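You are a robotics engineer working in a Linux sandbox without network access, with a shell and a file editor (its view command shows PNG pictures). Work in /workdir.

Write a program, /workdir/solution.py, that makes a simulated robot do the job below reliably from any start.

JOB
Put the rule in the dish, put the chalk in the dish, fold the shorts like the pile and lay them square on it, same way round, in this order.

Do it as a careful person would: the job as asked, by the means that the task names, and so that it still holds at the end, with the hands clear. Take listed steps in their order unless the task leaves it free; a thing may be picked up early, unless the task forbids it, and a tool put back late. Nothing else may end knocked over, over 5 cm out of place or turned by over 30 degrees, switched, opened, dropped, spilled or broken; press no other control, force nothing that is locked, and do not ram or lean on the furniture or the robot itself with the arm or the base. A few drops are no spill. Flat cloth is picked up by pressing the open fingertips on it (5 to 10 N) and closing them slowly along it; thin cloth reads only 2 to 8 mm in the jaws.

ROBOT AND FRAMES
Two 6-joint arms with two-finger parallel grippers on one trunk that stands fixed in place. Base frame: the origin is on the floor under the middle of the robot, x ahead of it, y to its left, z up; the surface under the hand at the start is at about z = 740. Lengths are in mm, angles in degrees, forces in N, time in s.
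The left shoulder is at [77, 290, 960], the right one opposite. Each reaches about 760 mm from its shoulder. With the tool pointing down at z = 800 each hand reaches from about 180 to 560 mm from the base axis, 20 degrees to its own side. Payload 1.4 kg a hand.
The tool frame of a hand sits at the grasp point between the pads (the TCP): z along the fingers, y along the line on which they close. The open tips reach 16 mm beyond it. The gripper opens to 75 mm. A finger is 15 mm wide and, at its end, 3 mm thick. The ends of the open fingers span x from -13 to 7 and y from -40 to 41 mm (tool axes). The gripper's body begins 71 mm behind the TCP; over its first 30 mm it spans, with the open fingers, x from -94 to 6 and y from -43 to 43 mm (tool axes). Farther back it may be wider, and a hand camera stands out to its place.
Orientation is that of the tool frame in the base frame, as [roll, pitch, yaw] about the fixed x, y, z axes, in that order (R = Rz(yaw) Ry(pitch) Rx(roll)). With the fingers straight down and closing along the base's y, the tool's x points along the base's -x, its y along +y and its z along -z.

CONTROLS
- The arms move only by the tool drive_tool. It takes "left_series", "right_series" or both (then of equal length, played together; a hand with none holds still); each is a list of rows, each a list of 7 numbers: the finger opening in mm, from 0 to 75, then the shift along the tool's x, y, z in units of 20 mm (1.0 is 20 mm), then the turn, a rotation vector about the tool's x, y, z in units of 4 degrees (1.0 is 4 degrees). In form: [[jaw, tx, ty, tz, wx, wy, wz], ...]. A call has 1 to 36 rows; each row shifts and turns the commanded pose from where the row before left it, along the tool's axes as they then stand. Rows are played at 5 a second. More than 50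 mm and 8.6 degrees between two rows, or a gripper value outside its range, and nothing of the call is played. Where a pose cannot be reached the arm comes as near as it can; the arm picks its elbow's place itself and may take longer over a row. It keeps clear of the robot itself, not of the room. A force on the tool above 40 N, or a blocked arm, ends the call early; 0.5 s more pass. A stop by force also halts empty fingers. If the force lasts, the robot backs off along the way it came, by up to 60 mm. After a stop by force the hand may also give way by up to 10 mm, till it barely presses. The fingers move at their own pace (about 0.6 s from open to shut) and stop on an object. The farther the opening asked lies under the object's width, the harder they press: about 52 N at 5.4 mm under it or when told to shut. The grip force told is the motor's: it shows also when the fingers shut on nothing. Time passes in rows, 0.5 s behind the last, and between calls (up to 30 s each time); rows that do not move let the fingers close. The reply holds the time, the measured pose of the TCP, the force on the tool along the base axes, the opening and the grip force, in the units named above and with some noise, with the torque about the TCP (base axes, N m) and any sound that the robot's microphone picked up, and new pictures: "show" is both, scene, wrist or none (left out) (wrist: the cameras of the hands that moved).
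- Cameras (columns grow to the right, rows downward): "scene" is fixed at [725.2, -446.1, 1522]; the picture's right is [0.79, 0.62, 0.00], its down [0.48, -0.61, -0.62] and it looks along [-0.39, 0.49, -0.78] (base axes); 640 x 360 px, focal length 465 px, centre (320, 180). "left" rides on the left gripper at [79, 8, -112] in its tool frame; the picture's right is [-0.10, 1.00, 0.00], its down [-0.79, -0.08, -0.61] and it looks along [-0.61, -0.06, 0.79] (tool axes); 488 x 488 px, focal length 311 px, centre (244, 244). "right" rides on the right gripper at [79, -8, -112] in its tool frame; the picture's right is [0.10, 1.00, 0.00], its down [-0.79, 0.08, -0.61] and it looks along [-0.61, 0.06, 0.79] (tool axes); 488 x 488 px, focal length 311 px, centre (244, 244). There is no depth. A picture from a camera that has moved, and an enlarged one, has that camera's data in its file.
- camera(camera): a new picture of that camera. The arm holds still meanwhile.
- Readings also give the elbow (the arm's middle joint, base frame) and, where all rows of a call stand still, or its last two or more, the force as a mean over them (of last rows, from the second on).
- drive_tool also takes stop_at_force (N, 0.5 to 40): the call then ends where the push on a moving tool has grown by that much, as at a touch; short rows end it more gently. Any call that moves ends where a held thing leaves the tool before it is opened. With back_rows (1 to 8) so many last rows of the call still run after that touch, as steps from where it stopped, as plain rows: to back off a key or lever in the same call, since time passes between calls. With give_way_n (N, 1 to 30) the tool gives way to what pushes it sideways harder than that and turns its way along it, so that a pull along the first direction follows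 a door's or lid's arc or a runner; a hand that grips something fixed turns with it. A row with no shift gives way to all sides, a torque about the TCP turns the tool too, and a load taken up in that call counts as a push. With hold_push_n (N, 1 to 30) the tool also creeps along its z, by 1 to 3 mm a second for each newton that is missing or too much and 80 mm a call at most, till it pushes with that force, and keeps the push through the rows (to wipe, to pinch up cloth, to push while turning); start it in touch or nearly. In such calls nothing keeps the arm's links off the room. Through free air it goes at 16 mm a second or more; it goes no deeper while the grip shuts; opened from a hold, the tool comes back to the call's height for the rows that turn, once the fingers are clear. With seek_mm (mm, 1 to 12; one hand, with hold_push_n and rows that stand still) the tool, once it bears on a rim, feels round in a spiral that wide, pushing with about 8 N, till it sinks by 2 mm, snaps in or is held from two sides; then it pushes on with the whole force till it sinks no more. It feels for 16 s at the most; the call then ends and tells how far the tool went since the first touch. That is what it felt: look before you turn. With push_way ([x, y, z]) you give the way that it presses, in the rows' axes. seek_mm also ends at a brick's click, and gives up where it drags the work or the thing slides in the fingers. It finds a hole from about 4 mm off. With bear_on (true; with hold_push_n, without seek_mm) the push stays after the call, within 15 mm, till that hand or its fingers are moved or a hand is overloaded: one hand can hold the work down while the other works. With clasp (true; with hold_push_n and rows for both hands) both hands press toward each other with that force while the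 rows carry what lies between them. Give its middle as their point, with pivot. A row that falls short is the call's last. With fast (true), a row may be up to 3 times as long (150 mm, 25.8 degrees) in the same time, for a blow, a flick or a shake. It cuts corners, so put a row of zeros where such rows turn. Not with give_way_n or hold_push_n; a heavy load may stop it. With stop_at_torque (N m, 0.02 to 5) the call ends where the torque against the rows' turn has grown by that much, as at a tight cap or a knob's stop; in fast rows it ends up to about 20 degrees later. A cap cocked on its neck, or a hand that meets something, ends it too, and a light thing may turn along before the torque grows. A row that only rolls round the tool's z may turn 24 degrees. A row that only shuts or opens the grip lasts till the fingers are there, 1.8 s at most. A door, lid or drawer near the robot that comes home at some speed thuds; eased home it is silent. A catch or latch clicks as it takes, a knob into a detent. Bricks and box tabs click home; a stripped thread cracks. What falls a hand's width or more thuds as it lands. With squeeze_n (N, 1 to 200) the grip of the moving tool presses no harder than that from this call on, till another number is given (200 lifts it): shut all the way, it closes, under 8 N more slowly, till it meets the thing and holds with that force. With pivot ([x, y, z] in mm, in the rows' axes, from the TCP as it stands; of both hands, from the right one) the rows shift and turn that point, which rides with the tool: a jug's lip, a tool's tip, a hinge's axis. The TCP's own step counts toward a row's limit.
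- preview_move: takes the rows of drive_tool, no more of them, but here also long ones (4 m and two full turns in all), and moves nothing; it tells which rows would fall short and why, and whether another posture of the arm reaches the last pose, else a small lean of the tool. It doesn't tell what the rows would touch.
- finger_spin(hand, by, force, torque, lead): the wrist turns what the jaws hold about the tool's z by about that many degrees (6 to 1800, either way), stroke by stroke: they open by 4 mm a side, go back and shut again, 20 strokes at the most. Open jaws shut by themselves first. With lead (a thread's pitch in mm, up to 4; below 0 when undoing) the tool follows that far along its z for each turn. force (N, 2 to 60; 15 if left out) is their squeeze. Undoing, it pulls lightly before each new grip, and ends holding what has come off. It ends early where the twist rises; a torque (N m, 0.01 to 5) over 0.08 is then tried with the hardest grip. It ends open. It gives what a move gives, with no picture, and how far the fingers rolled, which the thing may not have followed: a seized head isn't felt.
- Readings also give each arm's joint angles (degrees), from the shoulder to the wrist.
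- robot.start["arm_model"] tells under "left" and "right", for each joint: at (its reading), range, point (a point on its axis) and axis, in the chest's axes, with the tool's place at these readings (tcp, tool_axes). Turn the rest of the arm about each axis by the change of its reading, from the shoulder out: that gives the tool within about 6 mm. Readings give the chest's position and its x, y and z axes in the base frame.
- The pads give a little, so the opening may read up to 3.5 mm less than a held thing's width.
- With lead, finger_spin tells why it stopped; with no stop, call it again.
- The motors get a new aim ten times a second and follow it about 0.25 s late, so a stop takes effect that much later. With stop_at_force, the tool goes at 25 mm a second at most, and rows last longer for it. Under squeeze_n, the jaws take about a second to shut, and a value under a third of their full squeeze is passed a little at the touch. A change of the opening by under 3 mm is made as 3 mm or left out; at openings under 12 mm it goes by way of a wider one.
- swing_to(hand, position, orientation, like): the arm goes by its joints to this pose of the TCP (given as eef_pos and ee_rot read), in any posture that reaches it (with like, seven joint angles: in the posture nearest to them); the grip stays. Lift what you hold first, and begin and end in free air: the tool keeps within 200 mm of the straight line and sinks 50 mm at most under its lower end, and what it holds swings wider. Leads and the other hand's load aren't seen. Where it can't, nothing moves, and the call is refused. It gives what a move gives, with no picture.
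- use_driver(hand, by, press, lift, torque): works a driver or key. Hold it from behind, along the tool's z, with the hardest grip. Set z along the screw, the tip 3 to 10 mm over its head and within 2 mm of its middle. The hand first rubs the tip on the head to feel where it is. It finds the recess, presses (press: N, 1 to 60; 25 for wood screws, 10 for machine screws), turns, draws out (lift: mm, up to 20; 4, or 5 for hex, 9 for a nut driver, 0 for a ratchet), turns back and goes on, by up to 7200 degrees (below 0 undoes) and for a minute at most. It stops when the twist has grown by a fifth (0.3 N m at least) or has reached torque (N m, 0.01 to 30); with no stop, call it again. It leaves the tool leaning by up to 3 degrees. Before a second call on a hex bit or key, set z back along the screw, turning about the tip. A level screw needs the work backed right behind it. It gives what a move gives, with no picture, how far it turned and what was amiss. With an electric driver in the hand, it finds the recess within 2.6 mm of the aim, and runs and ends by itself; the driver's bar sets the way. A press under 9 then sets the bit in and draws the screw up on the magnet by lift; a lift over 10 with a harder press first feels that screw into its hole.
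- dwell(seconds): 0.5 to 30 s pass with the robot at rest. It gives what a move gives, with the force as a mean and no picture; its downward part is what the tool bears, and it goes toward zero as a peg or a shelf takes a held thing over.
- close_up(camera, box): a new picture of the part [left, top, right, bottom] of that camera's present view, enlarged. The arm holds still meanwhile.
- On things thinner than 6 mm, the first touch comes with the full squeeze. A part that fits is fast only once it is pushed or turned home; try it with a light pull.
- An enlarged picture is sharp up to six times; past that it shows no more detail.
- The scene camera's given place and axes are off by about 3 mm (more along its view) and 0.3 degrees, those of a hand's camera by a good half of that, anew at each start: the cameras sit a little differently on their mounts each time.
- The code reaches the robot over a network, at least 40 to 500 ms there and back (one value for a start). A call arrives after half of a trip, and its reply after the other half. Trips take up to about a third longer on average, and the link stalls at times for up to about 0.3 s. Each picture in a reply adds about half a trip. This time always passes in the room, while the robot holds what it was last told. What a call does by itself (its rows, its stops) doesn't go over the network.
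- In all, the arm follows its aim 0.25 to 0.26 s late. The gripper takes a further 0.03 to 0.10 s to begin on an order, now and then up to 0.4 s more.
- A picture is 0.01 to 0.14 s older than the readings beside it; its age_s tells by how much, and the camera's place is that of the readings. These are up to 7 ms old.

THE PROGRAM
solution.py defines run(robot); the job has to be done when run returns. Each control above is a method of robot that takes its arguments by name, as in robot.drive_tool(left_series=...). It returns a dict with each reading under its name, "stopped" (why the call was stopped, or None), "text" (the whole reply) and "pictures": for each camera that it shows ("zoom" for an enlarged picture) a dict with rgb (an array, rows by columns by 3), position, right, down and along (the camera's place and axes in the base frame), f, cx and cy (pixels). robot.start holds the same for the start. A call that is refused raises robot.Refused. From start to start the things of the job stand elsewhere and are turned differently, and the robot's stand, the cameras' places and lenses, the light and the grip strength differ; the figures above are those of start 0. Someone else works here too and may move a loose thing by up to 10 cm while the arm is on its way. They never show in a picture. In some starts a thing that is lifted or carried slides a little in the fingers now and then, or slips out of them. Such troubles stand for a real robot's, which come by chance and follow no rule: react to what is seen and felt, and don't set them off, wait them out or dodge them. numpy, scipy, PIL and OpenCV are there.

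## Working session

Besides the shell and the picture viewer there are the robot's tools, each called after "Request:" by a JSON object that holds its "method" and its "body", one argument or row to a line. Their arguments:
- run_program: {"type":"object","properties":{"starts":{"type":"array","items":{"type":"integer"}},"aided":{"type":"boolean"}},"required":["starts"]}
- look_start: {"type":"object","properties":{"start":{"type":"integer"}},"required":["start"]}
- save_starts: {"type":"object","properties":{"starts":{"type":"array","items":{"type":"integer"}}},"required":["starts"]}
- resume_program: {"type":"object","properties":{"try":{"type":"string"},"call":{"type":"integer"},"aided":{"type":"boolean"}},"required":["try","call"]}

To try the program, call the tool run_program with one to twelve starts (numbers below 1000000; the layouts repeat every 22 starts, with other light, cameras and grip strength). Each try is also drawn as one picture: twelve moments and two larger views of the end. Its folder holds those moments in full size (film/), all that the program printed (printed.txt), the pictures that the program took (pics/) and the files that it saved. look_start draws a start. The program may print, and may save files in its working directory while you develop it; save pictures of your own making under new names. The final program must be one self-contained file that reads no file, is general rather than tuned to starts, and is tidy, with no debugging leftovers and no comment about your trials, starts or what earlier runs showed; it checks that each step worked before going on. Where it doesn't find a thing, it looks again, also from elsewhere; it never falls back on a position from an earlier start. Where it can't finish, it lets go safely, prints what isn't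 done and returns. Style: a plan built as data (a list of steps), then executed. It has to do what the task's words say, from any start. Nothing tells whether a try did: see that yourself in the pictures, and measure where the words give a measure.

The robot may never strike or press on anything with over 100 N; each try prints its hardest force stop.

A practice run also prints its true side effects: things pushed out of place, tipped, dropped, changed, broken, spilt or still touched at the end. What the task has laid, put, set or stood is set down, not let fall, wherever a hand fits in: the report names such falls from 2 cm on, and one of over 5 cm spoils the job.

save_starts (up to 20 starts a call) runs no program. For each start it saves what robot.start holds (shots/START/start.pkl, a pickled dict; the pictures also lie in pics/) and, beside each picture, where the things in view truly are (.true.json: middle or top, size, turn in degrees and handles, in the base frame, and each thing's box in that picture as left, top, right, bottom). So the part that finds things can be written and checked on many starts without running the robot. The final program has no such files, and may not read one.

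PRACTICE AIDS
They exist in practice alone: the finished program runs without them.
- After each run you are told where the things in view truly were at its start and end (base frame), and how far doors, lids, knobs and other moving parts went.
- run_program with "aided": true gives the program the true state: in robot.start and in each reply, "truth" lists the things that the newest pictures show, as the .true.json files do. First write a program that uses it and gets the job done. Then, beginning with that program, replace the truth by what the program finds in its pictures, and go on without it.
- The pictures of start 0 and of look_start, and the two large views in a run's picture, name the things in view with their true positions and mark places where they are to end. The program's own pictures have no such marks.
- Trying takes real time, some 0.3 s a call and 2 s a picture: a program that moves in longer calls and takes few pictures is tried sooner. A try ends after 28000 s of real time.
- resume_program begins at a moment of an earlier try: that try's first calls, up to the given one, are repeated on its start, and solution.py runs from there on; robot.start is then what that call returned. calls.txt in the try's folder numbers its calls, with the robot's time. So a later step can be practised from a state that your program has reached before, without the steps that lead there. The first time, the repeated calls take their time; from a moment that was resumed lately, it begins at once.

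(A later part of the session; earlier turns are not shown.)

```bash
cd /workdir && cat src/d_hands.py src/e_things.py
```

```text
# ---------------------------------------------------------------- moving

class Hands:
    """Moves both arms in true poses and takes pictures."""

    def __init__(self, robot):
        self.robot, self.scene = robot, FixedCamera()
        self.arms = {side: Arm(robot.start, side) for side in SIDES}
        self.jaws = {side: 75. for side in SIDES}

    def pose(self, side):
        return self.arms[side].true(self.arms[side].joints)

    def aimed(self, side):
        """The pose that a hand was last told to take."""
        return self.arms[side].true(self.arms[side].command)

    def holds(self, side, least=1.):
        return self.jaws[side] == 0 and self.arms[side].width > least

    def look(self, *cameras):
        balls = np.vstack([arm.balls() for arm in self.arms.values()])
        return [Sight(self.robot.camera(camera=name)['pictures'][name], self.arms.get(name, self.scene), balls)
                for name in cameras]

    def look_at(self, side, target, offset):
        """Takes a picture of target from about that far off, if the hand can get there."""
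        pose = self.arms[side].aim(target, target + offset, self.arms[SIDES[side == 'left']])
        if pose is None:
            return []
        self.travel(**{side: pose})
        return self.look(side)

    def play(self, rows, **options):
        """Plays rows of any number. Tells why they stopped early, if so."""
        for first in range(0, len(next(iter(rows.values()))), 36):
            reply = self.robot.drive_tool(**{side + '_series': series[first:first + 36]
                                             for side, series in rows.items()}, **options)
            for arm in self.arms.values():
                arm.read(reply)
            if reply['stopped']:
                break
        for arm in map(self.arms.get, rows):
            if reply['stopped'] or 'out of reach' in reply['text'] and np.abs(arm.joints - arm.command).max() > .07:
                arm.command = arm.joints
            elif 'hold_push_n' in options:
                arm.rebase(UP * (arm.forward(arm.joints)[0] - arm.forward(arm.command)[0]))
        return reply['stopped']

    def move(self, keys, step=30., by_joints=False, rest=0, **options):
        """Drives the hands through their lists of key poses, in step, then lets them rest for some rows."""
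        keys = {side: [self.aimed(side), *poses] for side, poses in keys.items()}
        counts = np.max([[self.arms[side].count(first, last, step, by_joints) for first, last in zip(poses, poses[1:])]
                         for side, poses in keys.items()], axis=0)
        rows = {}
        for side, poses in keys.items():
            arm, way, jaws = self.arms[side], [self.arms[side].command], []
            for first, last, count in zip(poses, poses[1:], counts):
                self.jaws[side] = self.jaws[side] if last.jaw is None else float(last.jaw)
                way += list(arm.between(first, last, count, by_joints)[1:])
                jaws += [self.jaws[side]] * count
            shifts, turns = arm.steps(way + way[-1:] * rest)
            rows[side] = np.c_[jaws + jaws[-1:] * rest, shifts / 20, turns / 4].tolist()
            arm.command = way[-1]
        return self.play(rows, **options)

    def travel(self, **goals):
        """Swings the hands through free air."""
        if self.move({side: [goal] for side, goal in goals.items()}, 38., by_joints=True):
            raise Failed('a hand was stopped on its way')

    def settle(self, step=30., **goals):
        """Goes straight to poses in free air, and makes up for what the soft joints stay behind."""
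        for _ in range(3):
            stopped = self.move({side: [goal] for side, goal in goals.items()}, step, rest=3)
            misses = {side: self.pose(side).tip - goal.tip for side, goal in goals.items()}
            if stopped or max(map(norm, misses.values())) < 4.5:
                return stopped
            for side, miss in misses.items():
                self.arms[side].rebase(.6 * miss)

    def grip(self, side, jaw, rows=4, **options):
        self.jaws[side] = float(jaw)
        return self.play({side: [[self.jaws[side]] + [0.] * 6] * rows}, **options)

    def pressing(self, side, force):
        """The options of a call in which the hand presses down with this force."""
        return dict(hold_push_n=force, push_way=(-self.pose(side).axes[2]).tolist())

    def touch(self, side, force):
        """Lets the hand sink until it bears on something."""
        for _ in range(6):
            height = self.pose(side).tip[2]
            self.grip(side, self.jaws[side], 3, **self.pressing(side, force))
            if height - self.pose(side).tip[2] < 4:
                return
        raise Failed(f'the {side} hand finds nothing under it')

    def withdraw(self, *sides):
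        """Draws open hands back along their fingers, and up."""
        for _ in range(2):
            if not self.move({side: [backed(self.aimed(side), 40, 15), backed(self.aimed(side), 60, 70)]
                              for side in sides}):
                return
        raise Failed('a hand does not come clear')

    def park(self, *sides):
        self.travel(**{side: Pose(np.array(PARKED[side][:3]), tool_axes(*PARKED[side][3:]), 75) for side in sides})


# ---------------------------------------------------------------- looking the table over

class Job:
    """The hands, and what is known of the table."""

    def __init__(self, robot):
        self.hands = Hands(robot)
        self.places = {}      # last seen frame of each small thing
        self.in_dish = []     # those that have been put in the dish
        self.shorts = None    # their shape
        self.frame = None     # where they lie
        self.grips = {}       # where the hands are to take them
        self.pile = None


def look_at_corners(hands, outline, inset=110):
    sights = []
    for side, sign in zip(SIDES, (1, -1)):
        for ahead in (-1, 1):
            corner = raised(outline[(outline @ [ahead, sign]).argmax()], TABLE)
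            sights += hands.look_at(side, corner, [-inset * ahead, -inset * sign, 330])
        hands.park(side)
    return sights


def survey(job):
    """Looks the table over from many postures, which also tells how far the arms' readings are off."""
    hands = job.hands
    hands.park(*SIDES)
    sights = hands.look('scene', *SIDES)
    for side in SIDES:
        for view in SURVEY[side]:
            hands.travel(**{side: Pose(np.array(view[:3]), tool_axes(*view[3:]), 75)})
            sights += hands.look(side)
        hands.park(side)
    calibrate(sights)
    for inset in (110, 200):
        outline = next(iter(patches(sights)), None)
        if outline is None:
            raise Failed('no cloth is to be seen')
        sights += look_at_corners(hands, outline, inset)
        tree = cKDTree(patches(sights)[0])
        calibrate(sights, lambda points: tree.query(points)[0] < 15, (12, 8, 5, 5))
        job.shorts = Shorts(patches(sights)[0])
        if job.shorts.lie_open:
            job.frame = job.shorts.frame
            for thing in (RULE, CHALK, DISH):
                job.places[thing] = spot(sights, thing)
            return
    raise Failed('the shorts do not lie open and flat with their legs toward the robot')


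# ---------------------------------------------------------------- rule and chalk

Hold = namedtuple('Hold', 'pitch along')


def spot(sights, thing, z=TABLE):
    """Where the nearest of the sights that show a thing whole has it, or None."""
    seen = [(norm(raised(frame.origin, z) - sight.place) / sight.focal, frame)
            for sight in sights for frame in [sight.box(thing, z)] if frame]
    return min(seen, key=lambda pair: pair[0])[1] if seen else None


def find(job, *things):
    """Looks for things with the empty left hand: where they were last seen, then all over the table."""
    found = {}
    for thing in things:
        last = job.places[thing]
        targets = ([last.origin] if last else []) + [(x, y) for y in (200, -50) for x in (330, 600)]
        views = [(target, offset) for target in targets for offset in ([-80, 0, 330], [60, -130, 330])]
        while thing not in found:
            if not views:
                raise Failed(f'the {thing.name} is not to be seen')
            target, offset = views.pop(0)
            sights = job.hands.look_at('left', raised(target, TABLE), offset) + job.hands.look('scene')
            found.update({other: frame for other in things for frame in [spot(sights, other)] if frame})
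    job.places.update(found)


def corners_in_dish(job, thing):
    """A thing's corners in the frame of the dish, or None if it does not lie within it."""
    corners = np.array([[1, 1], [1, -1], [-1, 1], [-1, -1]]) * [thing.length / 2, thing.width / 2]
    corners = job.places[DISH].local(job.places[thing].world(corners))
    return corners if (np.abs(corners) < [DISH.length / 2, DISH.width / 2]).all() else None


def grasp(arm, frame, z, alongs=(0,), pitch=0.):
    """The least leaning pose whose fingers close across frame, and how it holds what lies there."""
    choices = []
    for way in (frame, frame.moved(turn=180)):
        for along in alongs:
            tip = raised(way.world([along, 0]), z)
            lean = arm.lean(tip, way.angle, pitch, level=3., floor=z + 20)
            if lean:
                pose = Pose(tip, tool_axes(way.angle, *lean), None)
                twist = np.degrees(arm.solve(tip, pose.axes)[0][5])
                cost = (lean[0] - pitch) ** 2 + 3 * lean[1] ** 2 + 2 * along ** 2 + (twist / 8) ** 2
                choices.append((cost, pose, Hold(lean[0], along)))
    if not choices:
        raise Failed(f'the left hand cannot reach {frame.origin.round()}')
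    return min(choices, key=lambda choice: choice[0])[1:]


def pick_up(job, thing):
    """Closes in on a thing under the hand's eye and lifts it. Tells how it is held, or None."""
    hands, arm = job.hands, job.hands.arms['left']
    alongs = np.linspace(-1, 1, 7) * (thing.length / 2 - 12)
    floor = TABLE + (0 if corners_in_dish(job, thing) is None else DISH_FLOOR)
    for attempt in range(4):
        aimed = job.places[thing]
        pose, hold = grasp(arm, aimed, floor + GRIP_HEIGHT, alongs)
        tilt = abs(pose.axes[2, 1])
        hands.travel(left=backed(pose, 60, 60, 75))
        hands.move(dict(left=[backed(pose, 20, 20 + 40 * tilt)]), rest=2)
        sight = hands.look('left')[0]
        job.places[thing] = sight.box(thing, floor) or aimed
        if norm(job.places[thing].origin - aimed.origin) < 12:
            break
    if not sight.shows(thing, job.places[thing]):
        return None
    opening = thing.width + 28 - 12 * tilt
    pose = Pose(pose.tip + raised(job.places[thing].origin - aimed.origin, 0), pose.axes, opening)
    hands.settle(left=backed(pose, 0, 24 + tilt * opening / 2, opening))
    if not hands.move(dict(left=[backed(pose, 0, tilt * opening / 3)]), 10., stop_at_force=25):
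        hands.grip('left', 0, 7, squeeze_n=30)
        lifted = backed(hands.aimed('left'), 0, CARRY_HEIGHT)
        if -5 < arm.width - thing.width < 10 and not hands.move(dict(left=[lifted]), 15.) and hands.holds('left', 10):
            return hold
    return None


def lower_into_dish(job, thing, side, hold):
    """Carries the held thing low over the table and lowers it lengthwise into one side of the dish."""
    hands, arm = job.hands, job.hands.arms['left']
    start = hands.aimed('left')
    for _ in range(3):
        dish = job.places[DISH]
        outward_by = np.clip(PLATE[0] + DISH.length / 2 - dish.origin[0], 0, (DISH.length - thing.length) / 2 - 10)
        place = dish.moved(outward_by, side * DISH.width / 5.2)
        pose, placing = grasp(arm, place, TABLE + DISH_FLOOR + GRIP_HEIGHT, [hold.along], hold.pitch)
        dip = abs(np.sin(np.radians(hold.pitch - placing.pitch))) * (thing.length / 2 + abs(hold.along))
        stopped = hands.move(dict(left=[backed(pose, 0, CARRY_HEIGHT + dip)]), 22., by_joints=True, rest=2)
        if stopped or not hands.holds('left', 10):
            return
        if hands.look('left')[0].agrees(DISH, dish):
            job.places[thing] = place
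            hands.settle(12., left=backed(pose, 0, 14 + dip))
            if dip > 4:
                # Held lightly, a slanting thing swivels flat in the fingers as its low end meets the dish.
                hands.move(dict(left=[backed(pose, 0, 3)]), 6., squeeze_n=6)
            return
        if hands.move(dict(left=[start]), 22., by_joints=True):
            return
        watched = hands.look_at('right', raised(dish.origin, TABLE), [40, -280, 330]) + hands.look('scene', 'left')
        job.places[DISH] = spot(watched, DISH) or dish
        hands.park('right')


def put_in_dish(job, thing, leave_room):
    """Puts a thing in the dish, clear of what is there. With leave_room, it has to end in one half of it."""
    hands = job.hands
    for _ in range(7):
        find(job, DISH, thing, *job.in_dish)
        corners = corners_in_dish(job, thing)
        if corners is not None and (not leave_room or np.abs(corners[:, 1].mean()) > np.ptp(corners[:, 1]) / 2):
            job.in_dish.append(thing)
            return
        taken = sum(job.places[DISH].local(job.places[other].origin)[1] for other in job.in_dish)
        hold = pick_up(job, thing)
        if hold:
            lower_into_dish(job, thing, -1 if taken >= 0 else 1, hold)
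        if hands.holds('left', 10):
            hands.touch('left', 4)
        hands.grip('left', max(hands.jaws['left'], thing.width + 12))
        hands.withdraw('left')
    raise Failed(f'the {thing.name} does not get into the dish')


def check_dish(job):
    """Makes sure that what was put in the dish still lies there."""
    find(job, DISH, *job.in_dish)
    job.hands.park('left')
    for thing in job.in_dish:
        if corners_in_dish(job, thing) is None:
            raise Failed(f'the {thing.name} is no longer in the dish')
```

```bash
cd /workdir && ls runs/054_start34 && cat runs/054_start34/printed.txt | head -80; head -80 runs/054_start34/my.txt
```

```text
calls.txt
film
film.png
log.pkl
my.txt
pics
printed.txt
solution.py
state_2109.pkl
state_2440.pkl
state_2720.pkl
state_3371.pkl
state_3618.pkl
state_3829.pkl
state_3839.pkl
state_4287.pkl
state_4336.pkl
state_4989.pkl
state_5174.pkl
state_5247.pkl
state_950.pkl
survey F(356.0 -307.5 -5.1) None
== checkpoint survey call 49 clock 95.0 real 66
put_in_dish F(356.0 -307.5 -5.1) None
== checkpoint put_in_dish call 111 clock 210.9 real 172
put_in_dish F(356.0 -307.5 -5.1) None
== checkpoint put_in_dish call 132 clock 244.0 real 202
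   track 143 F(356.0 -307.5 -5.1) -> F(354.6 -307.5 -5.0) sd [0.3 0.3 0.1] z 744.4 truth [[-174, 321], [-175, -314], [305, -195], [304, 198], [305, 3]]
   track 143 F(354.6 -307.5 -5.0) -> F(353.6 -306.7 -5.0) sd [2.1 1.1 0.5] z 744.0 truth [[-173, 320], [-174, -315], [306, -195], [305, 197], [306, 3]]
   track 143 F(354.6 -307.5 -5.0) -> F(354.2 -308.4 -5.3) sd [1.9 1.3 0.4] z 744.0 truth [[-176, 320], [-173, -314], [306, -192], [304, 200], [306, 6]]
make_room F(354.6 -307.5 -5.0) None
== checkpoint make_room call 146 clock 272.0 real 224
   track 148 F(353.6 -306.7 -5.0) -> F(355.6 -307.3 -4.8) sd [1.5 0.8 0.3] z 744.0 truth [[-174, 321], [-177, -314], [303, -196], [304, 196], [304, 2]]
   track 156 F(354.2 -308.4 -5.3) -> F(346.2 -300.3 -5.3) sd [2.8 2.7 0.7] z 743.9 truth [[-144, 308], [-160, -319], [307, -190], [306, 200], [305, 7]]
   track 168 F(445.0 -28.0 -5.0) -> F(447.8 -7.0 -0.8) sd [0.8 0.6 0.2] z 743.9 truth [[-169, -126], [-172, -313], [307, -193], [276, -94], [305, -11]]
S1 result hem [12.9 11.2] waist [-11.   -1.1] z [763. 742. 744. 766.] top 769.0
fold_lengthwise F(447.8 -7.0 -0.8) None
== checkpoint fold_lengthwise call 178 clock 337.1 real 531
   track 188 F(447.8 -7.0 -0.8) -> F(454.0 -4.9 -0.8) sd [0.6 0.4 0.2] z 745.1 truth [[-163, -304], [-176, -316], [304, -196], [293, -197], [303, -5]]
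locate_halved F(454.0 -4.9 -0.8) None
== checkpoint locate_halved call 189 clock 361.8 real 553
   track 205 F(596.5 -719.9 -21.3) -> F(591.3 -716.9 -19.2) sd [0.8 0.5 0.2] z 759.4 truth [[-422, 287], [-431, 272], [-14, 537], [-24, 533], [-75, 718]]
measure_pile F(454.0 -4.9 -0.8) (F(596.1 -712.2 -17.9), np.float64(275.94301699202055), np.float64(770.3525255935086))
== checkpoint measure_pile call 206 clock 382.9 real 575
make_way F(454.0 -4.9 -0.8) (F(596.1 -712.2 -17.9), np.float64(275.94301699202055), np.float64(770.3525255935086))
== checkpoint make_way call 207 clock 383.9 real 576
S2 result F(723.0 -33.0 1.8) corners [[-268, -259], [-72, -304], [1, 0], [-247, 1]] own [[-87, -297], [-72, -304], [0, -187], [-8, -192]] top 782.0
fold_across F(718.1 -28.5 -0.8) (F(596.1 -712.2 -17.9), np.float64(275.94301699202055), np.float64(770.3525255935086))
== checkpoint fold_across call 225 clock 428.7 real 887
   track 228 F(718.1 -28.5 45.5) -> F(706.3 -33.9 48.3) sd [1.7 2.7 0.9] z 749.3 truth [[-263, -154], [-258, -169], [-124, -141], [-133, -138], [12, -12]]
locate_folded F(706.3 -33.9 2.0) (F(596.1 -712.2 -17.9), np.float64(275.94301699202055), np.float64(770.3525255935086))
== checkpoint locate_folded call 229 clock 433.6 real 945
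   tow 229 grip [-245.8 -239.2] to go 880 angle 13.4 end -1.3
   track 233 F(680.9 -40.4 59.0) -> F(673.4 -39.4 60.3) sd [1.  2.  0.7] z 747.5 truth [[-262, -164], [-258, -180], [-123, -144], [-134, -142], [7, -11]]
   tow 233 grip [-246.5 -239.1] to go 810 angle 26.3 end -1.4
   track 237 F(651.5 -53.2 71.8) -> F(645.9 -53.5 73.2) sd [1.1 2.4 0.8] z 747.9 truth [[-265, -163], [-260, -179], [-125, -143], [-136, -141], [4, -8]]
   tow 237 grip [-247.8 -238.8] to go 747 angle 35.8 end -1.4
   track 241 F(631.1 -82.9 80.7) -> F(624.4 -83.6 81.9) sd [0.9 1.8 0.7] z 747.8 truth [[-264, -166], [-258, -182], [-124, -144], [-134, -143], [3, -7]]
   tow 241 grip [-248.4 -239. ] to go 693 angle 44.1 end -1.5
   track 245 F(617.3 -140.8 89.3) -> F(609.4 -142.2 90.7) sd [1.1 1.9 0.7] z 747.8 truth [[-269, -167], [-263, -182], [-128, -146], [-138, -145], [0, -10]]
   tow 245 grip [-248.9 -239.2] to go 621 angle 48.5 end -1.5
   track 249 F(616.6 -193.4 92.8) -> F(618.1 -199.5 91.7) sd [1.4 2.  0.7] z 748.6 truth [[-264, -172], [-258, -188], [-124, -150], [-134, -149], [3, -14]]
   tow 249 grip [-248.  -239.6] to go 565 angle 47.7 end -1.5
   track 253 F(629.8 -242.0 91.9) -> F(644.7 -249.7 89.0) sd [1.5 2.3 0.8] z 749.0 truth [[-267, -168], [-262, -185], [-126, -148], [-136, -147], [2, -12]]
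   tow 253 grip [-247.4 -239.5] to go 513 angle 42.1 end -1.5
   track 257 F(658.3 -313.0 86.4) -> F(678.3 -325.0 82.8) sd [1.8 3.1 1.1] z 750.1 truth [[-273, -161], [-267, -181], [-125, -148], [-135, -146], [6, -14]]
   tow 257 grip [-247.4 -239.5] to go 447 angle 33.6 end -1.5
   track 261 F(685.6 -380.7 78.5) -> F(699.6 -393.6 76.0) sd [1.9 3.6 1.3] z 749.8 truth [[-284, -153], [-280, -174], [-128, -147], [-137, -145], [4, -15]]
   tow 261 grip [-247.4 -239.5] to go 392 angle 23.3 end -1.5
   track 265 F(707.0 -438.3 67.0) -> F(715.6 -451.6 66.5) sd [2.7 4.1 1.7] z 750.9 truth [[-285, -149], [-281, -169], [-129, -145], [-139, -143], [5, -15]]
   tow 265 grip [-247.4 -239.5] to go 329 angle 10.9 end -1.5
   track 269 F(713.4 -502.6 54.7) -> F(712.1 -507.9 55.1) sd [3.2 4.5 1.7] z 750.6 truth [[-276, -151], [-273, -170], [-119, -148], [-129, -145], [13, -16]]
   tow 269 grip [-247.4 -239.5] to go 266 angle -1.8 end -1.5
   track 273 F(712.0 -568.9 42.9) -> F(713.1 -564.6 42.3) sd [4.5 5.9 2.2] z 747.8 truth [[-261, -157], [-255, -176], [-111, -138], [-121, -136], [11, 3]]
   tow 273 grip [-247.4 -239.5] to go 211 angle -13.1 end -1.5
   track 277 F(702.4 -626.0 30.1) -> F(702.1 -620.6 30.0) sd [5.8 7.9 2.6] z 748.1 truth [[-250, -154], [-241, -173], [-107, -121], [-113, -124], [12, 23]]
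   tow 277 grip [-247.4 -239.5] to go 157 angle -20.8 end -1.7
   tow 278 grip [-247.4 -239.5] to go 98 angle -21.0 end -1.8
   tow 279 grip [-247.4 -239.5] to go 57 angle -19.9 end -1.9
lay_on_pile F(635.8 -700.4 -21.2) (F(596.1 -712.2 -17.9), np.float64(275.94301699202055), np.float64(770.3525255935086))
== checkpoint lay_on_pile call 287 clock 498.9 real 1401
   track 294 F(596.1 -712.2 -17.9) -> F(572.5 -687.9 -14.7) sd [2.5 2.3 0.5] z 783.6 truth [[-60, -288], [-50, -304], [22, -172], [11, -185], [7, 10]]
LAID corners [[-72, -297], [-35, 23], [-280, -3], [-280, -269]] own [[-83, -281], [-72, -297], [-8, -161], [-18, -175], [-33, 20]] z [773, 788, 775, 792, 784] top 810.0 | seen [-24.2  20.2] 5.4 pile est [-9.6 -6.3] 0.1 276 pile F(607.2 -709.2 -18.0)
check_pile F(579.4 -685.6 -12.5) (F(596.1 -712.2 -17.9), np.float64(275.94301699202055), np.float64(770.3525255935086))
== checkpoint check_pile call 297 clock 517.4 real 1417
check_dish F(579.4 -685.6 -12.5) (F(596.1 -712.2 -17.9), np.float64(275.94301699202055), np.float64(770.3525255935086))
== checkpoint check_dish call 302 clock 524.7 real 1423
```

```bash
cd /workdir && cat src/f_cloth.py src/g_pile.py src/h_plan.py
```

```text
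# ---------------------------------------------------------------- folding

# A place of the left side seam, how far the hand is turned there, and where that part of the shorts lies.
Grip = namedtuple('Grip', 'along yaw frame')


def pinch(hands, side, force, highest):
    """Presses the open fingertips on cloth, unless they land on something higher, and closes them along it."""
    hands.touch(side, force)
    if hands.pose(side).tip[2] > highest:
        return False
    hands.grip(side, 0, 5, squeeze_n=20, **hands.pressing(side, force))
    return hands.holds(side)


def carry(hands, stations, step):
    """Moves hands that hold cloth through stations (a pose for each), and makes sure that they still do."""
    sides = list(stations[0])
    for pace in (step, step / 2, step / 2):
        stopped = hands.move({side: [station[side] for station in stations] for side in sides}, pace)
        if not all(hands.holds(side, .3) for side in sides):
            raise Failed('the cloth has slipped out of the fingers')
        if not stopped:
            return
        gaps = [sum(norm(station[side].tip - hands.pose(side).tip) for side in sides) for station in stations]
        stations = stations[np.argmin(gaps):]
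    raise Failed('the cloth is held back')


def stroke(hands, side, start, shift):
    """Slides cloth over the table, by pressing open fingertips on it at the frame start."""
    pose = hands.arms[side].reach(raised(start.origin, TABLE + 18), start.angle, jaw=75, level=20.)
    hands.travel(**{side: backed(pose, 30, 60)})
    hands.settle(**{side: pose})
    goal = hands.pose(side).tip[:2] + shift
    hands.touch(side, 8)
    for _ in range(4):
        rest = goal - hands.pose(side).tip[:2]
        if rest @ shift < 3 * norm(shift):
            break
        hands.move({side: [shifted(hands.aimed(side), rest)]}, 6., **hands.pressing(side, 8))
    hands.move({side: [Pose(hands.pose(side).tip + 10 * UP, hands.aimed(side).axes, None)]}, 15.)
    hands.withdraw(side)


def seam_place(job, side, inset=0.):
    """The frame at the place of the left side seam that a hand is to take, or that far within."""
    along, yaw, frame = job.grips[side]
    return frame.moved(along, job.shorts.side(along), yaw).moved(v=-inset)


def locate_grip(job, side, sights, off):
    """Fits a grip to its corner of the shorts, which is off by about that much, and keeps it in the hand's reach."""
    shorts, frame = job.shorts, job.grips[side].frame
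    best = dict(left=shorts.hem + 55, right=shorts.waist - 72)[side]
    near = norm(shorts.points - [best, shorts.side(best)]) < 150
    frame = track(sights, frame, [(shorts.points[near], shorts.normals[near])], TABLE + 4, first_gate=off + 15,
                  trust=(off, off, off / 6))[0]
    for along, yaw in product(np.arange(best, 0, -4 * np.sign(best)), (0, 10, 20)):
        job.grips[side] = Grip(along, yaw, frame)
        place = seam_place(job, side, 10)
        lean = job.hands.arms[side].lean(raised(place.origin, TABLE + 18), place.angle, 30, -2,
                                         level=30., floor=TABLE + 28)
        if lean and lean[1] <= 0:
            return


def gap_to_dish(job):
    """How far the dish stands from the place of the left hand."""
    corners = np.array([[1, 1], [1, -1], [-1, -1], [-1, 1]]) * [DISH.length / 2, DISH.width / 2]
    rim = job.places[DISH].world(np.linspace(corners, np.roll(corners, 1, 0), 40).reshape(-1, 2))
    rim = seam_place(job, 'left').local(rim)
    return rim[np.abs(rim[:, 0]) < 25, 1].min(initial=np.inf)


def make_room(job):
    """Finds the shorts anew, and slides them till both hands can get at their left side seam."""
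    hands, shorts = job.hands, job.shorts
    for _ in range(7):
        hands.park(*SIDES)
        sights = look_at_corners(hands, job.frame.world(shorts.points))
        job.frame = track(sights, job.frame, [(shorts.points, shorts.normals)], TABLE + 4, first_gate=110)[0]
        job.places[DISH] = spot(sights, DISH) or job.places[DISH]
        for side in SIDES:
            job.grips[side] = Grip(0., 0., job.frame)
            locate_grip(job, side, sights, 30.)
        too_far, gap = shorts.waist - 112 - job.grips['right'].along, gap_to_dish(job)
        if too_far > 0:
            stroke(hands, 'left', job.frame.moved(-30, 75), -min(.6 * too_far + 10, 80) * job.frame.u)
        elif gap < FINGER_ROOM:
            stroke(hands, 'right', job.frame.moved(10, -70), (gap - FINGER_ROOM - 12) * job.frame.v)
        else:
            return
    raise Failed('the hands find no room at the side of the shorts')


def take_edge(job, side, pitch):
    """Pinches up the left side seam. Tells how much cloth there is between the grip and the middle line."""
    hands = job.hands
    for opening, depth in EDGE_BITES:
        def above():
            place = seam_place(job, side, depth - opening / 2)
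            return hands.arms[side].reach(raised(place.origin, TABLE + 18), place.angle, pitch, -2, opening,
                                          level=30., floor=TABLE + 28)

        hands.travel(**{side: backed(above(), 30, 70, 75)})
        locate_grip(job, side, hands.look(side), 12.)
        hands.settle(**{side: above()})
        if pinch(hands, side, 7, TABLE + 14):
            hands.move({side: [backed(hands.aimed(side), 0, 25)]}, rest=2)
            if hands.holds(side, 1.5):
                return job.shorts.side(job.grips[side].along) - depth
        hands.grip(side, opening)
        hands.withdraw(side)
    raise Failed(f'the {side} hand gets no hold of the shorts')


def fold_lengthwise(job):
    """Lays the left half over the right half, by its side seam."""
    hands, shorts = job.hands, job.shorts
    span = {side: take_edge(job, side, pitch) for side, pitch in zip(SIDES, (-5, 30))}
    slack = dict(left=(-8, 9, 0), right=(12, 0, 0))

    def grips(frame, places, left_roll, *right_lean):
        """The poses of both hands, at places (shift along the seam, v, height) in a frame."""
        tips = {side: raised(frame.world([job.grips[side].along + u, v]), TABLE + height)
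                for side, (u, v, height) in places.items()}
        return {side: hands.arms[side].reach(tips[side], frame.angle + yaw, pitch, roll, short=100)
                for side, (yaw, pitch, roll) in zip(SIDES, ((0, 2, left_roll), right_lean))}

    def lifted(out, up, slope):
        """Both grips in one plane of that slope, the left one at these parts of its span."""
        way = np.array([0, np.cos(np.radians(slope)), np.sin(np.radians(slope))])
        return {side: span['left'] * np.array([0, out, up]) - (span['left'] - span[side]) * way for side in SIDES}

    def over(part):
        """That part of the way from above the middle line down to the right side seam."""
        arc = (1 + .4 * part * (1 - part)) * np.array([0, -part, 1 - part])
        return {side: (span[side] - 8) * arc + part * np.array(slack[side]) + 20 * UP for side in SIDES}

    # Lifting the seam slides the shorts to the left, where the left hand can follow them down again.
    # The right hand is turned outward meanwhile, so that the seam cannot catch on its camera.
    goal = Frame(*FOLDING_PLACE)
    midway = Frame((job.frame.origin + goal.origin) / 2, (job.frame.angle + goal.angle) / 2)
    carry(hands, [grips(job.frame, lifted(1, .36, 20), -10, 18, 30, 0),
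                  grips(midway, lifted(.85, .71, 45), -35, 24, 30, 0),
                  grips(goal, lifted(.63, .95, 62), -50, 28, 30, 0)], 30.)
    carry(hands, [grips(goal, over(part), -65, 28, 30, -5) for part in (0, .25, .5)], 25.)
    job.frame = track(hands.look(*SIDES, 'scene'), goal, [shorts.right_half()], TABLE + 4, first_gate=70)[0]
    carry(hands, [grips(job.frame, over(.75), -64, 24, 32, -15), grips(job.frame, over(1), -62, 20, 36, -25)], 15.)
    landing = grips(job.frame, over(1), -62, job.grips['right'].yaw + 4, 40, -25)
    hands.settle(**landing)

    # The strip that was in the jaws stands up: the open fingers stroke it outward and flat.
    lower_finger = dict(left=TABLE + 17, right=TABLE + 22)
    opened = {side: Pose(raised(pose.tip[:2], lower_finger[side] + 15 * abs(pose.axes[2, 1])), pose.axes, 30)
              for side, pose in landing.items()}
    hands.settle(**opened)
    hands.move({side: [shifted(pose, -70 * job.frame.v), shifted(pose, -80 * job.frame.v, 30)]
                for side, pose in opened.items()}, 12.)
    hands.withdraw(*SIDES)
    hands.park(*SIDES)


def locate_halved(job):
    """Finds where the halved shorts lie, and makes sure that they are halved."""
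    hands, shorts = job.hands, job.shorts
    sights = []
    for side, target, offset in (('right', [-120, -260], [60, 0]), ('right', [220, -170], [-120, -20]),
                                 ('left', [180, -20], [-100, 20]), ('left', [-100, -40], [40, 20])):
        sights += hands.look_at(side, raised(job.frame.world(target), TABLE), raised(offset @ job.frame.axes, 340))
        if target[0] * (side == 'right' or -1) > 0:
            hands.park(side)
    job.frame = track(sights, job.frame, [shorts.right_half()], TABLE + 4, first_gate=90)[0]
    outline = next((job.frame.local(patch) for patch in patches(sights, TABLE + 8)
                    if job.frame.local(patch.mean(0))[1] > -shorts.width), np.zeros((1, 2)))
    box = np.array([outline.min(0), outline.max(0)])
    if np.abs(box - [[shorts.hem, -shorts.width], [shorts.waist, 0]]).max() > 50:
        raise Failed('the shorts do not lie folded in half')


def make_way(job):
    """Slides the halved shorts away from the pile, if they lie too near it to be towed onto it."""
    lack = TOW_ROOM + job.frame.local(job.pile.frame.origin)[1]
    if lack > 0:
        stroke(job.hands, 'left', job.frame.moved(120, -60), (lack + 50) * job.frame.v)
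        job.hands.park('left')
        job.frame = job.frame.moved(0, .75 * (lack + 50), (lack + 50) / 10)
        locate_halved(job)


def fold_across(job):
    """Lifts the halved shorts by the crease till the legs hang, and lays them back on their legs."""
    hands, shorts, frame = job.hands, job.shorts, job.frame
    crease = shorts.waist - job.pile.length + 9
    legs = crease - shorts.hem
    places = dict(left=(crease + 3, -40), right=(crease - 3, 30 - shorts.side(crease)))
    pitch = dict(left=32, right=12)

    def grips(ahead, height, roll, jaw=None):
        return {side: hands.arms[side].reach(raised(frame.moved(u=ahead).world(places[side]), TABLE + height),
                                             frame.angle - 87, pitch[side], roll, jaw, level=1 + 20 * (roll == 0))
                for side in SIDES}

    hands.travel(**grips(0, 90, 0, 75))
    hands.settle(**grips(0, 28, 0))
    for side in SIDES:
        for _ in range(3):
            if pinch(hands, side, 12, TABLE + 30):
                break
            hands.grip(side, 75)
            hands.settle(**{side: grips(0, 28, 0)[side]})
        else:
            raise Failed(f'the {side} hand gets no hold of the crease')
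    carry(hands, [grips(ahead * legs, height * legs, roll)
                  for ahead, height, roll in ((.14, .3, 10), (.54, .7, 40), (.92, 1.06, 65))], 20.)
    carry(hands, [grips(ahead * legs, height * legs, roll)
                  for ahead, height, roll in ((.92, .93, 65), (.7, .75, 65), (.44, .5, 60), (.09, .14, 55))], 15.)
    hands.move(dict(left=[backed(hands.aimed('left'), 0, 5, 40)]), rest=3)
    hands.withdraw('left')
    # A first short pull takes up the slack for the tow.
    carry(hands, [dict(right=shifted(hands.aimed('right'), [-20, -20] @ frame.axes))], 15.)
    job.frame = frame.moved(shorts.waist - 25, -20)


# ---------------------------------------------------------------- the pile
# Folded shorts have their frame where spine and waistband meet; u and v point away from them.

Pile = namedtuple('Pile', 'frame length top')


def straight_edges(shorts, spine=230):
    """That much of the spine of folded shorts, and the edge of their waistband."""
    return [straight([-spine, 0], [-12, 0]), straight([0, -12], [0, 12 - shorts.side(shorts.waist - 15)])]


def measure_pile(job):
    """Finds the pile: where its top pair lies, which way round, and how long it is folded."""
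    hands, height, sights = job.hands, TABLE + 24, []

    def outline():
        return next((patch for patch in patches(sights, height)
                     if job.frame.local(patch.mean(0))[1] < -job.shorts.width - 50), None)

    for target in ((430, -750), (430, -600), (620, -700), (280, -820)):
        sights += hands.look_at('right', raised(target, height), [-130, 30, 380])
        if outline() is not None:
            break
    else:
        raise Failed('the pile is not to be seen')
    for way in np.array([[1, 1], [1, -1], [-1, -1], [-1, 1]]):
        corner = outline()[(outline() @ way).argmax()]
        sights += hands.look_at('right', raised(corner - 40 * way, height), raised([-60, 40] - 50 * way, 360))
    middle, _, angle = cv2.minAreaRect(outline().astype(np.float32))
    # The folded pair leaves one corner of its rectangle empty: beside the waistband, away from the spine.
    frame = min((Frame(middle, wrap(angle + turn)) for turn in range(0, 360, 90)),
                key=lambda frame: (frame.local(outline()) @ [1, -1]).max())
    if abs(wrap(frame.angle - job.frame.angle)) > 45:
        raise Failed('the pile is turned too far for the shorts to be laid on it the same way round')
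    frame = frame.moved(*frame.local(outline()).max(0))
    for edge, offset in (([-130, -30], [-30, -100]), ([-30, -90], [-140, 0]), ([-40, -40], [-100, -90])):
        sights += hands.look_at('right', raised(frame.world(edge), height), raised(offset @ frame.axes, 330))
    frame, _, height = track(sights, frame, straight_edges(job.shorts), height - 4, rise=1.5, least_slope=.05)
    local = frame.local(outline())
    job.pile = Pile(frame.moved(3, 6, 1.3), 3 - np.median(local[outward(local)[:, 0] < -.9, 0]), height + 11)


def watch_folded(job, slant, trust, above=340):
    """Brings the frame of the towed shorts up to date, and tells how unsure it is.

    They swing more than they stretch, so trust is given along and across their diagonal of this slant.
    """
    hands, diagonal = job.hands, Frame([0, 0], slant)
    target, base = job.frame.world([-50, -60]), hands.arms['left'].base
    place = base + (target - base) * min(560 / norm(target - base), .9)
    sights = hands.look_at('left', raised(target, TABLE), raised(place - target, above)) + hands.look('scene')
    edges = [tuple(map(diagonal.local, edge)) for edge in straight_edges(job.shorts, 150)]
    frame, unsure, _ = track(sights, job.frame.moved(turn=slant), edges, TABLE + 9, doubt=4., rise=3., trust=trust)
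    job.frame = frame.moved(turn=-slant)
    return unsure


def locate_folded(job):
    """Finds the folded shorts, and makes sure that they are as long as those on the pile."""
    tip = job.hands.pose('right').tip
    for above in (340, 440, 260):
        unsure = watch_folded(job, heading(-job.frame.local(tip)), (40., 40., 5.), above)
        if unsure[:2].max() < 15 and abs(28 - job.frame.local(tip)[0] - job.pile.length) < 40:
            return
    raise Failed('the shorts do not lie folded like the pile')


def plan_tow(start, angle, grip, goal, base):
    """The way of a grip that tows folded shorts like a trailer into the goal frame: its points and their turn.

    grip is the place of the grip in the frame of the shorts. The pull sways to either side to steer them,
    but hardly toward the end, where it would warp them instead.
    """
    corners = np.array([[0, 0], [-280, 0], [-280, -290], [0, -200]])
    progress = np.linspace(goal.local(start)[1], grip[1], 31)
    climb = np.diff(np.interp(progress, [-165, -65], [TRAILER_CLIMB, 0]))
    late = np.interp(progress[1:], [-230, -170], [1, 0])

    def tow(choice):
        length, sways = choice[0] / 30, np.interp(np.linspace(0, 4, 30), range(5), choice[1:])
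        turns = climb + np.degrees(length * np.sin(np.radians(sways)) / TRAILER_LENGTH)
        pulls = np.radians(angle + np.cumsum(turns) - turns / 2 + heading(grip) + TRAILER_SKEW + sways)
        points = start + length * np.cumsum(np.c_[np.cos(pulls), np.sin(pulls)], axis=0)
        return points, angle + np.cumsum(turns), sways

    def faults(choice):
        points, angles, sways = tow(choice)
        misses = Frame(points[-1], angles[-1]).world(corners - grip) - goal.world(corners)
        u, v = goal.local(points).T
        foul = np.maximum(HEM_CLEARANCE - u, 0) * np.interp(v, [-70, -30, 10, 50], [0, 1, 1, 0])
        return np.r_[misses.ravel(), foul / 4, np.maximum(norm(points - base) - TOW_REACH, 0) / 2,
                     choice[1:] / 14, np.diff(choice[1:]) / 20, late * sways * np.sqrt(choice[0]) / 70]

    first = np.r_[norm(goal.world(grip) - start) + 1, np.zeros(5)]
    return tow(least_squares(faults, first, bounds=([0] + [-55] * 5, [2000] + [55] * 5), x_scale=10.).x)[:2]


def tow_station(job, point, angle):
    """The pose of the towing hand at a point of its way: high enough to lift the crease over the pile's edge."""
    height = np.interp(-job.pile.frame.local(point)[1], [-190, -40, 120, 230],
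                       [TABLE + 28, TABLE + 95, TABLE + 95, job.pile.top + 28])
    return dict(right=job.hands.arms['right'].reach(raised(point, height), angle - 88, 12, 55,
                                                    short=40, floor=height + 10, room=5))


def lay_on_pile(job):
    """Tows the folded shorts by the outer end of their crease up onto the pile, stretch by stretch."""
    hands, goal = job.hands, job.pile.frame.moved(*TOW_AIM)
    tip = hands.pose('right').tip
    grips = [job.frame.local(tip)]
    for _ in range(20):
        slant = heading(-np.mean(grips, 0))
        grip = Frame([0, 0], slant).world([-norm(np.mean(grips, 0)) - 4, 0])
        points, angles = plan_tow(tip[:2], heading(job.frame.origin - tip[:2]) - slant, grip, goal,
                                  hands.arms['right'].base)
        pace = norm(points[1] - points[0])
        is_last = pace * len(points) < 70
        end = (len(points) if is_last else int(min(70 / pace, len(points) / 2))) - 1
        stations = [tow_station(job, points[index], angles[index]) for index in range(end, -1, -int(20 / pace) - 1)]
        carry(hands, stations[::-1], 22.)
        if is_last:
            hands.settle(**stations[0])
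            hands.move(dict(right=[backed(hands.aimed('right'), 0, 5, 40)]), rest=3)
            hands.withdraw('right')
            hands.park(*SIDES)
            return
        tip = hands.pose('right').tip
        angle = heading(Frame(points[end], angles[end]).world(-grip) - tip[:2]) - slant
        drawn_up = max(tip[2] - TABLE - 50, 0) / 2      # lifted cloth spans less ground
        job.frame = Frame(tip[:2], angle).moved(*grip * (drawn_up / norm(grip) - 1))
        if norm(job.frame.origin - job.pile.frame.origin) > 110:
            watch_folded(job, slant, (8., 10., 3.))
            if tip[2] < TABLE + 45:
                grips.append(job.frame.local(tip))
    raise Failed('the shorts do not get onto the pile')


def check_pile(job):
    """Makes sure that the shorts lie square on the pile. Seen aslant across them, their edges hide those below."""
    pile, height, sights = job.pile.frame, job.pile.top + 14, []
    for edge, offset in (([-130, -40], [0, -200]), ([-40, -100], [-200, 0]), ([-60, -60], [-170, -170])):
        sights += job.hands.look_at('right', raised(pile.world(edge), height), raised(offset @ pile.axes, 260))
    job.hands.park('right')
    frame, unsure, _ = track(sights, pile, straight_edges(job.shorts), height, rise=3., least_slope=.6)
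    job.frame = frame.moved(6, 4, 2.2)      # seen so, the edges seem to lie this far within
    corners = [[0, 0], [-job.pile.length, 0], [0, -job.shorts.width]]
    if unsure[:2].max() > 15 or np.abs(pile.local(job.frame.world(corners)) - corners).max() > 30:
        raise Failed('the shorts do not lie square on the pile')


# ---------------------------------------------------------------- the plan

Step = namedtuple('Step', 'words action arguments', defaults=[()])

PLAN = [
    Step('look the table over', survey),
    Step('put the rule in the dish', put_in_dish, (RULE, True)),
    Step('put the chalk in the dish', put_in_dish, (CHALK, False)),
    Step('make room at the side of the shorts', make_room),
    Step('fold the shorts lengthwise', fold_lengthwise),
    Step('check that fold', locate_halved),
    Step('measure the pile', measure_pile),
    Step('make way for the tow', make_way),
    Step('fold the shorts across', fold_across),
    Step('check that fold', locate_folded),
    Step('lay the shorts on the pile', lay_on_pile),
    Step('check the pile', check_pile),
    Step('check the dish', check_dish),
]


def let_go(hands):
    """Sets down whatever is held, and takes the hands away."""
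    for side in SIDES:
        try:
            if hands.holds(side):
                hands.touch(side, 4)
                hands.grip(side, min(hands.arms[side].width + 25, 75))
            if hands.pose(side).tip[2] < TABLE + 120:
                hands.withdraw(side)
        except (Failed, hands.robot.Refused) as trouble:
            print(f'The {side} hand is not clear: {trouble}')


def run(robot):
    job = Job(robot)
    for index, step in enumerate(PLAN):
        try:
            step.action(job, *step.arguments)
        except (Failed, robot.Refused) as trouble:
            print(f'Stopped, because {trouble}. Not done: ' + '; '.join(step.words for step in PLAN[index:]) + '.')
            let_go(job.hands)
            return
    print('The job is done.')
```

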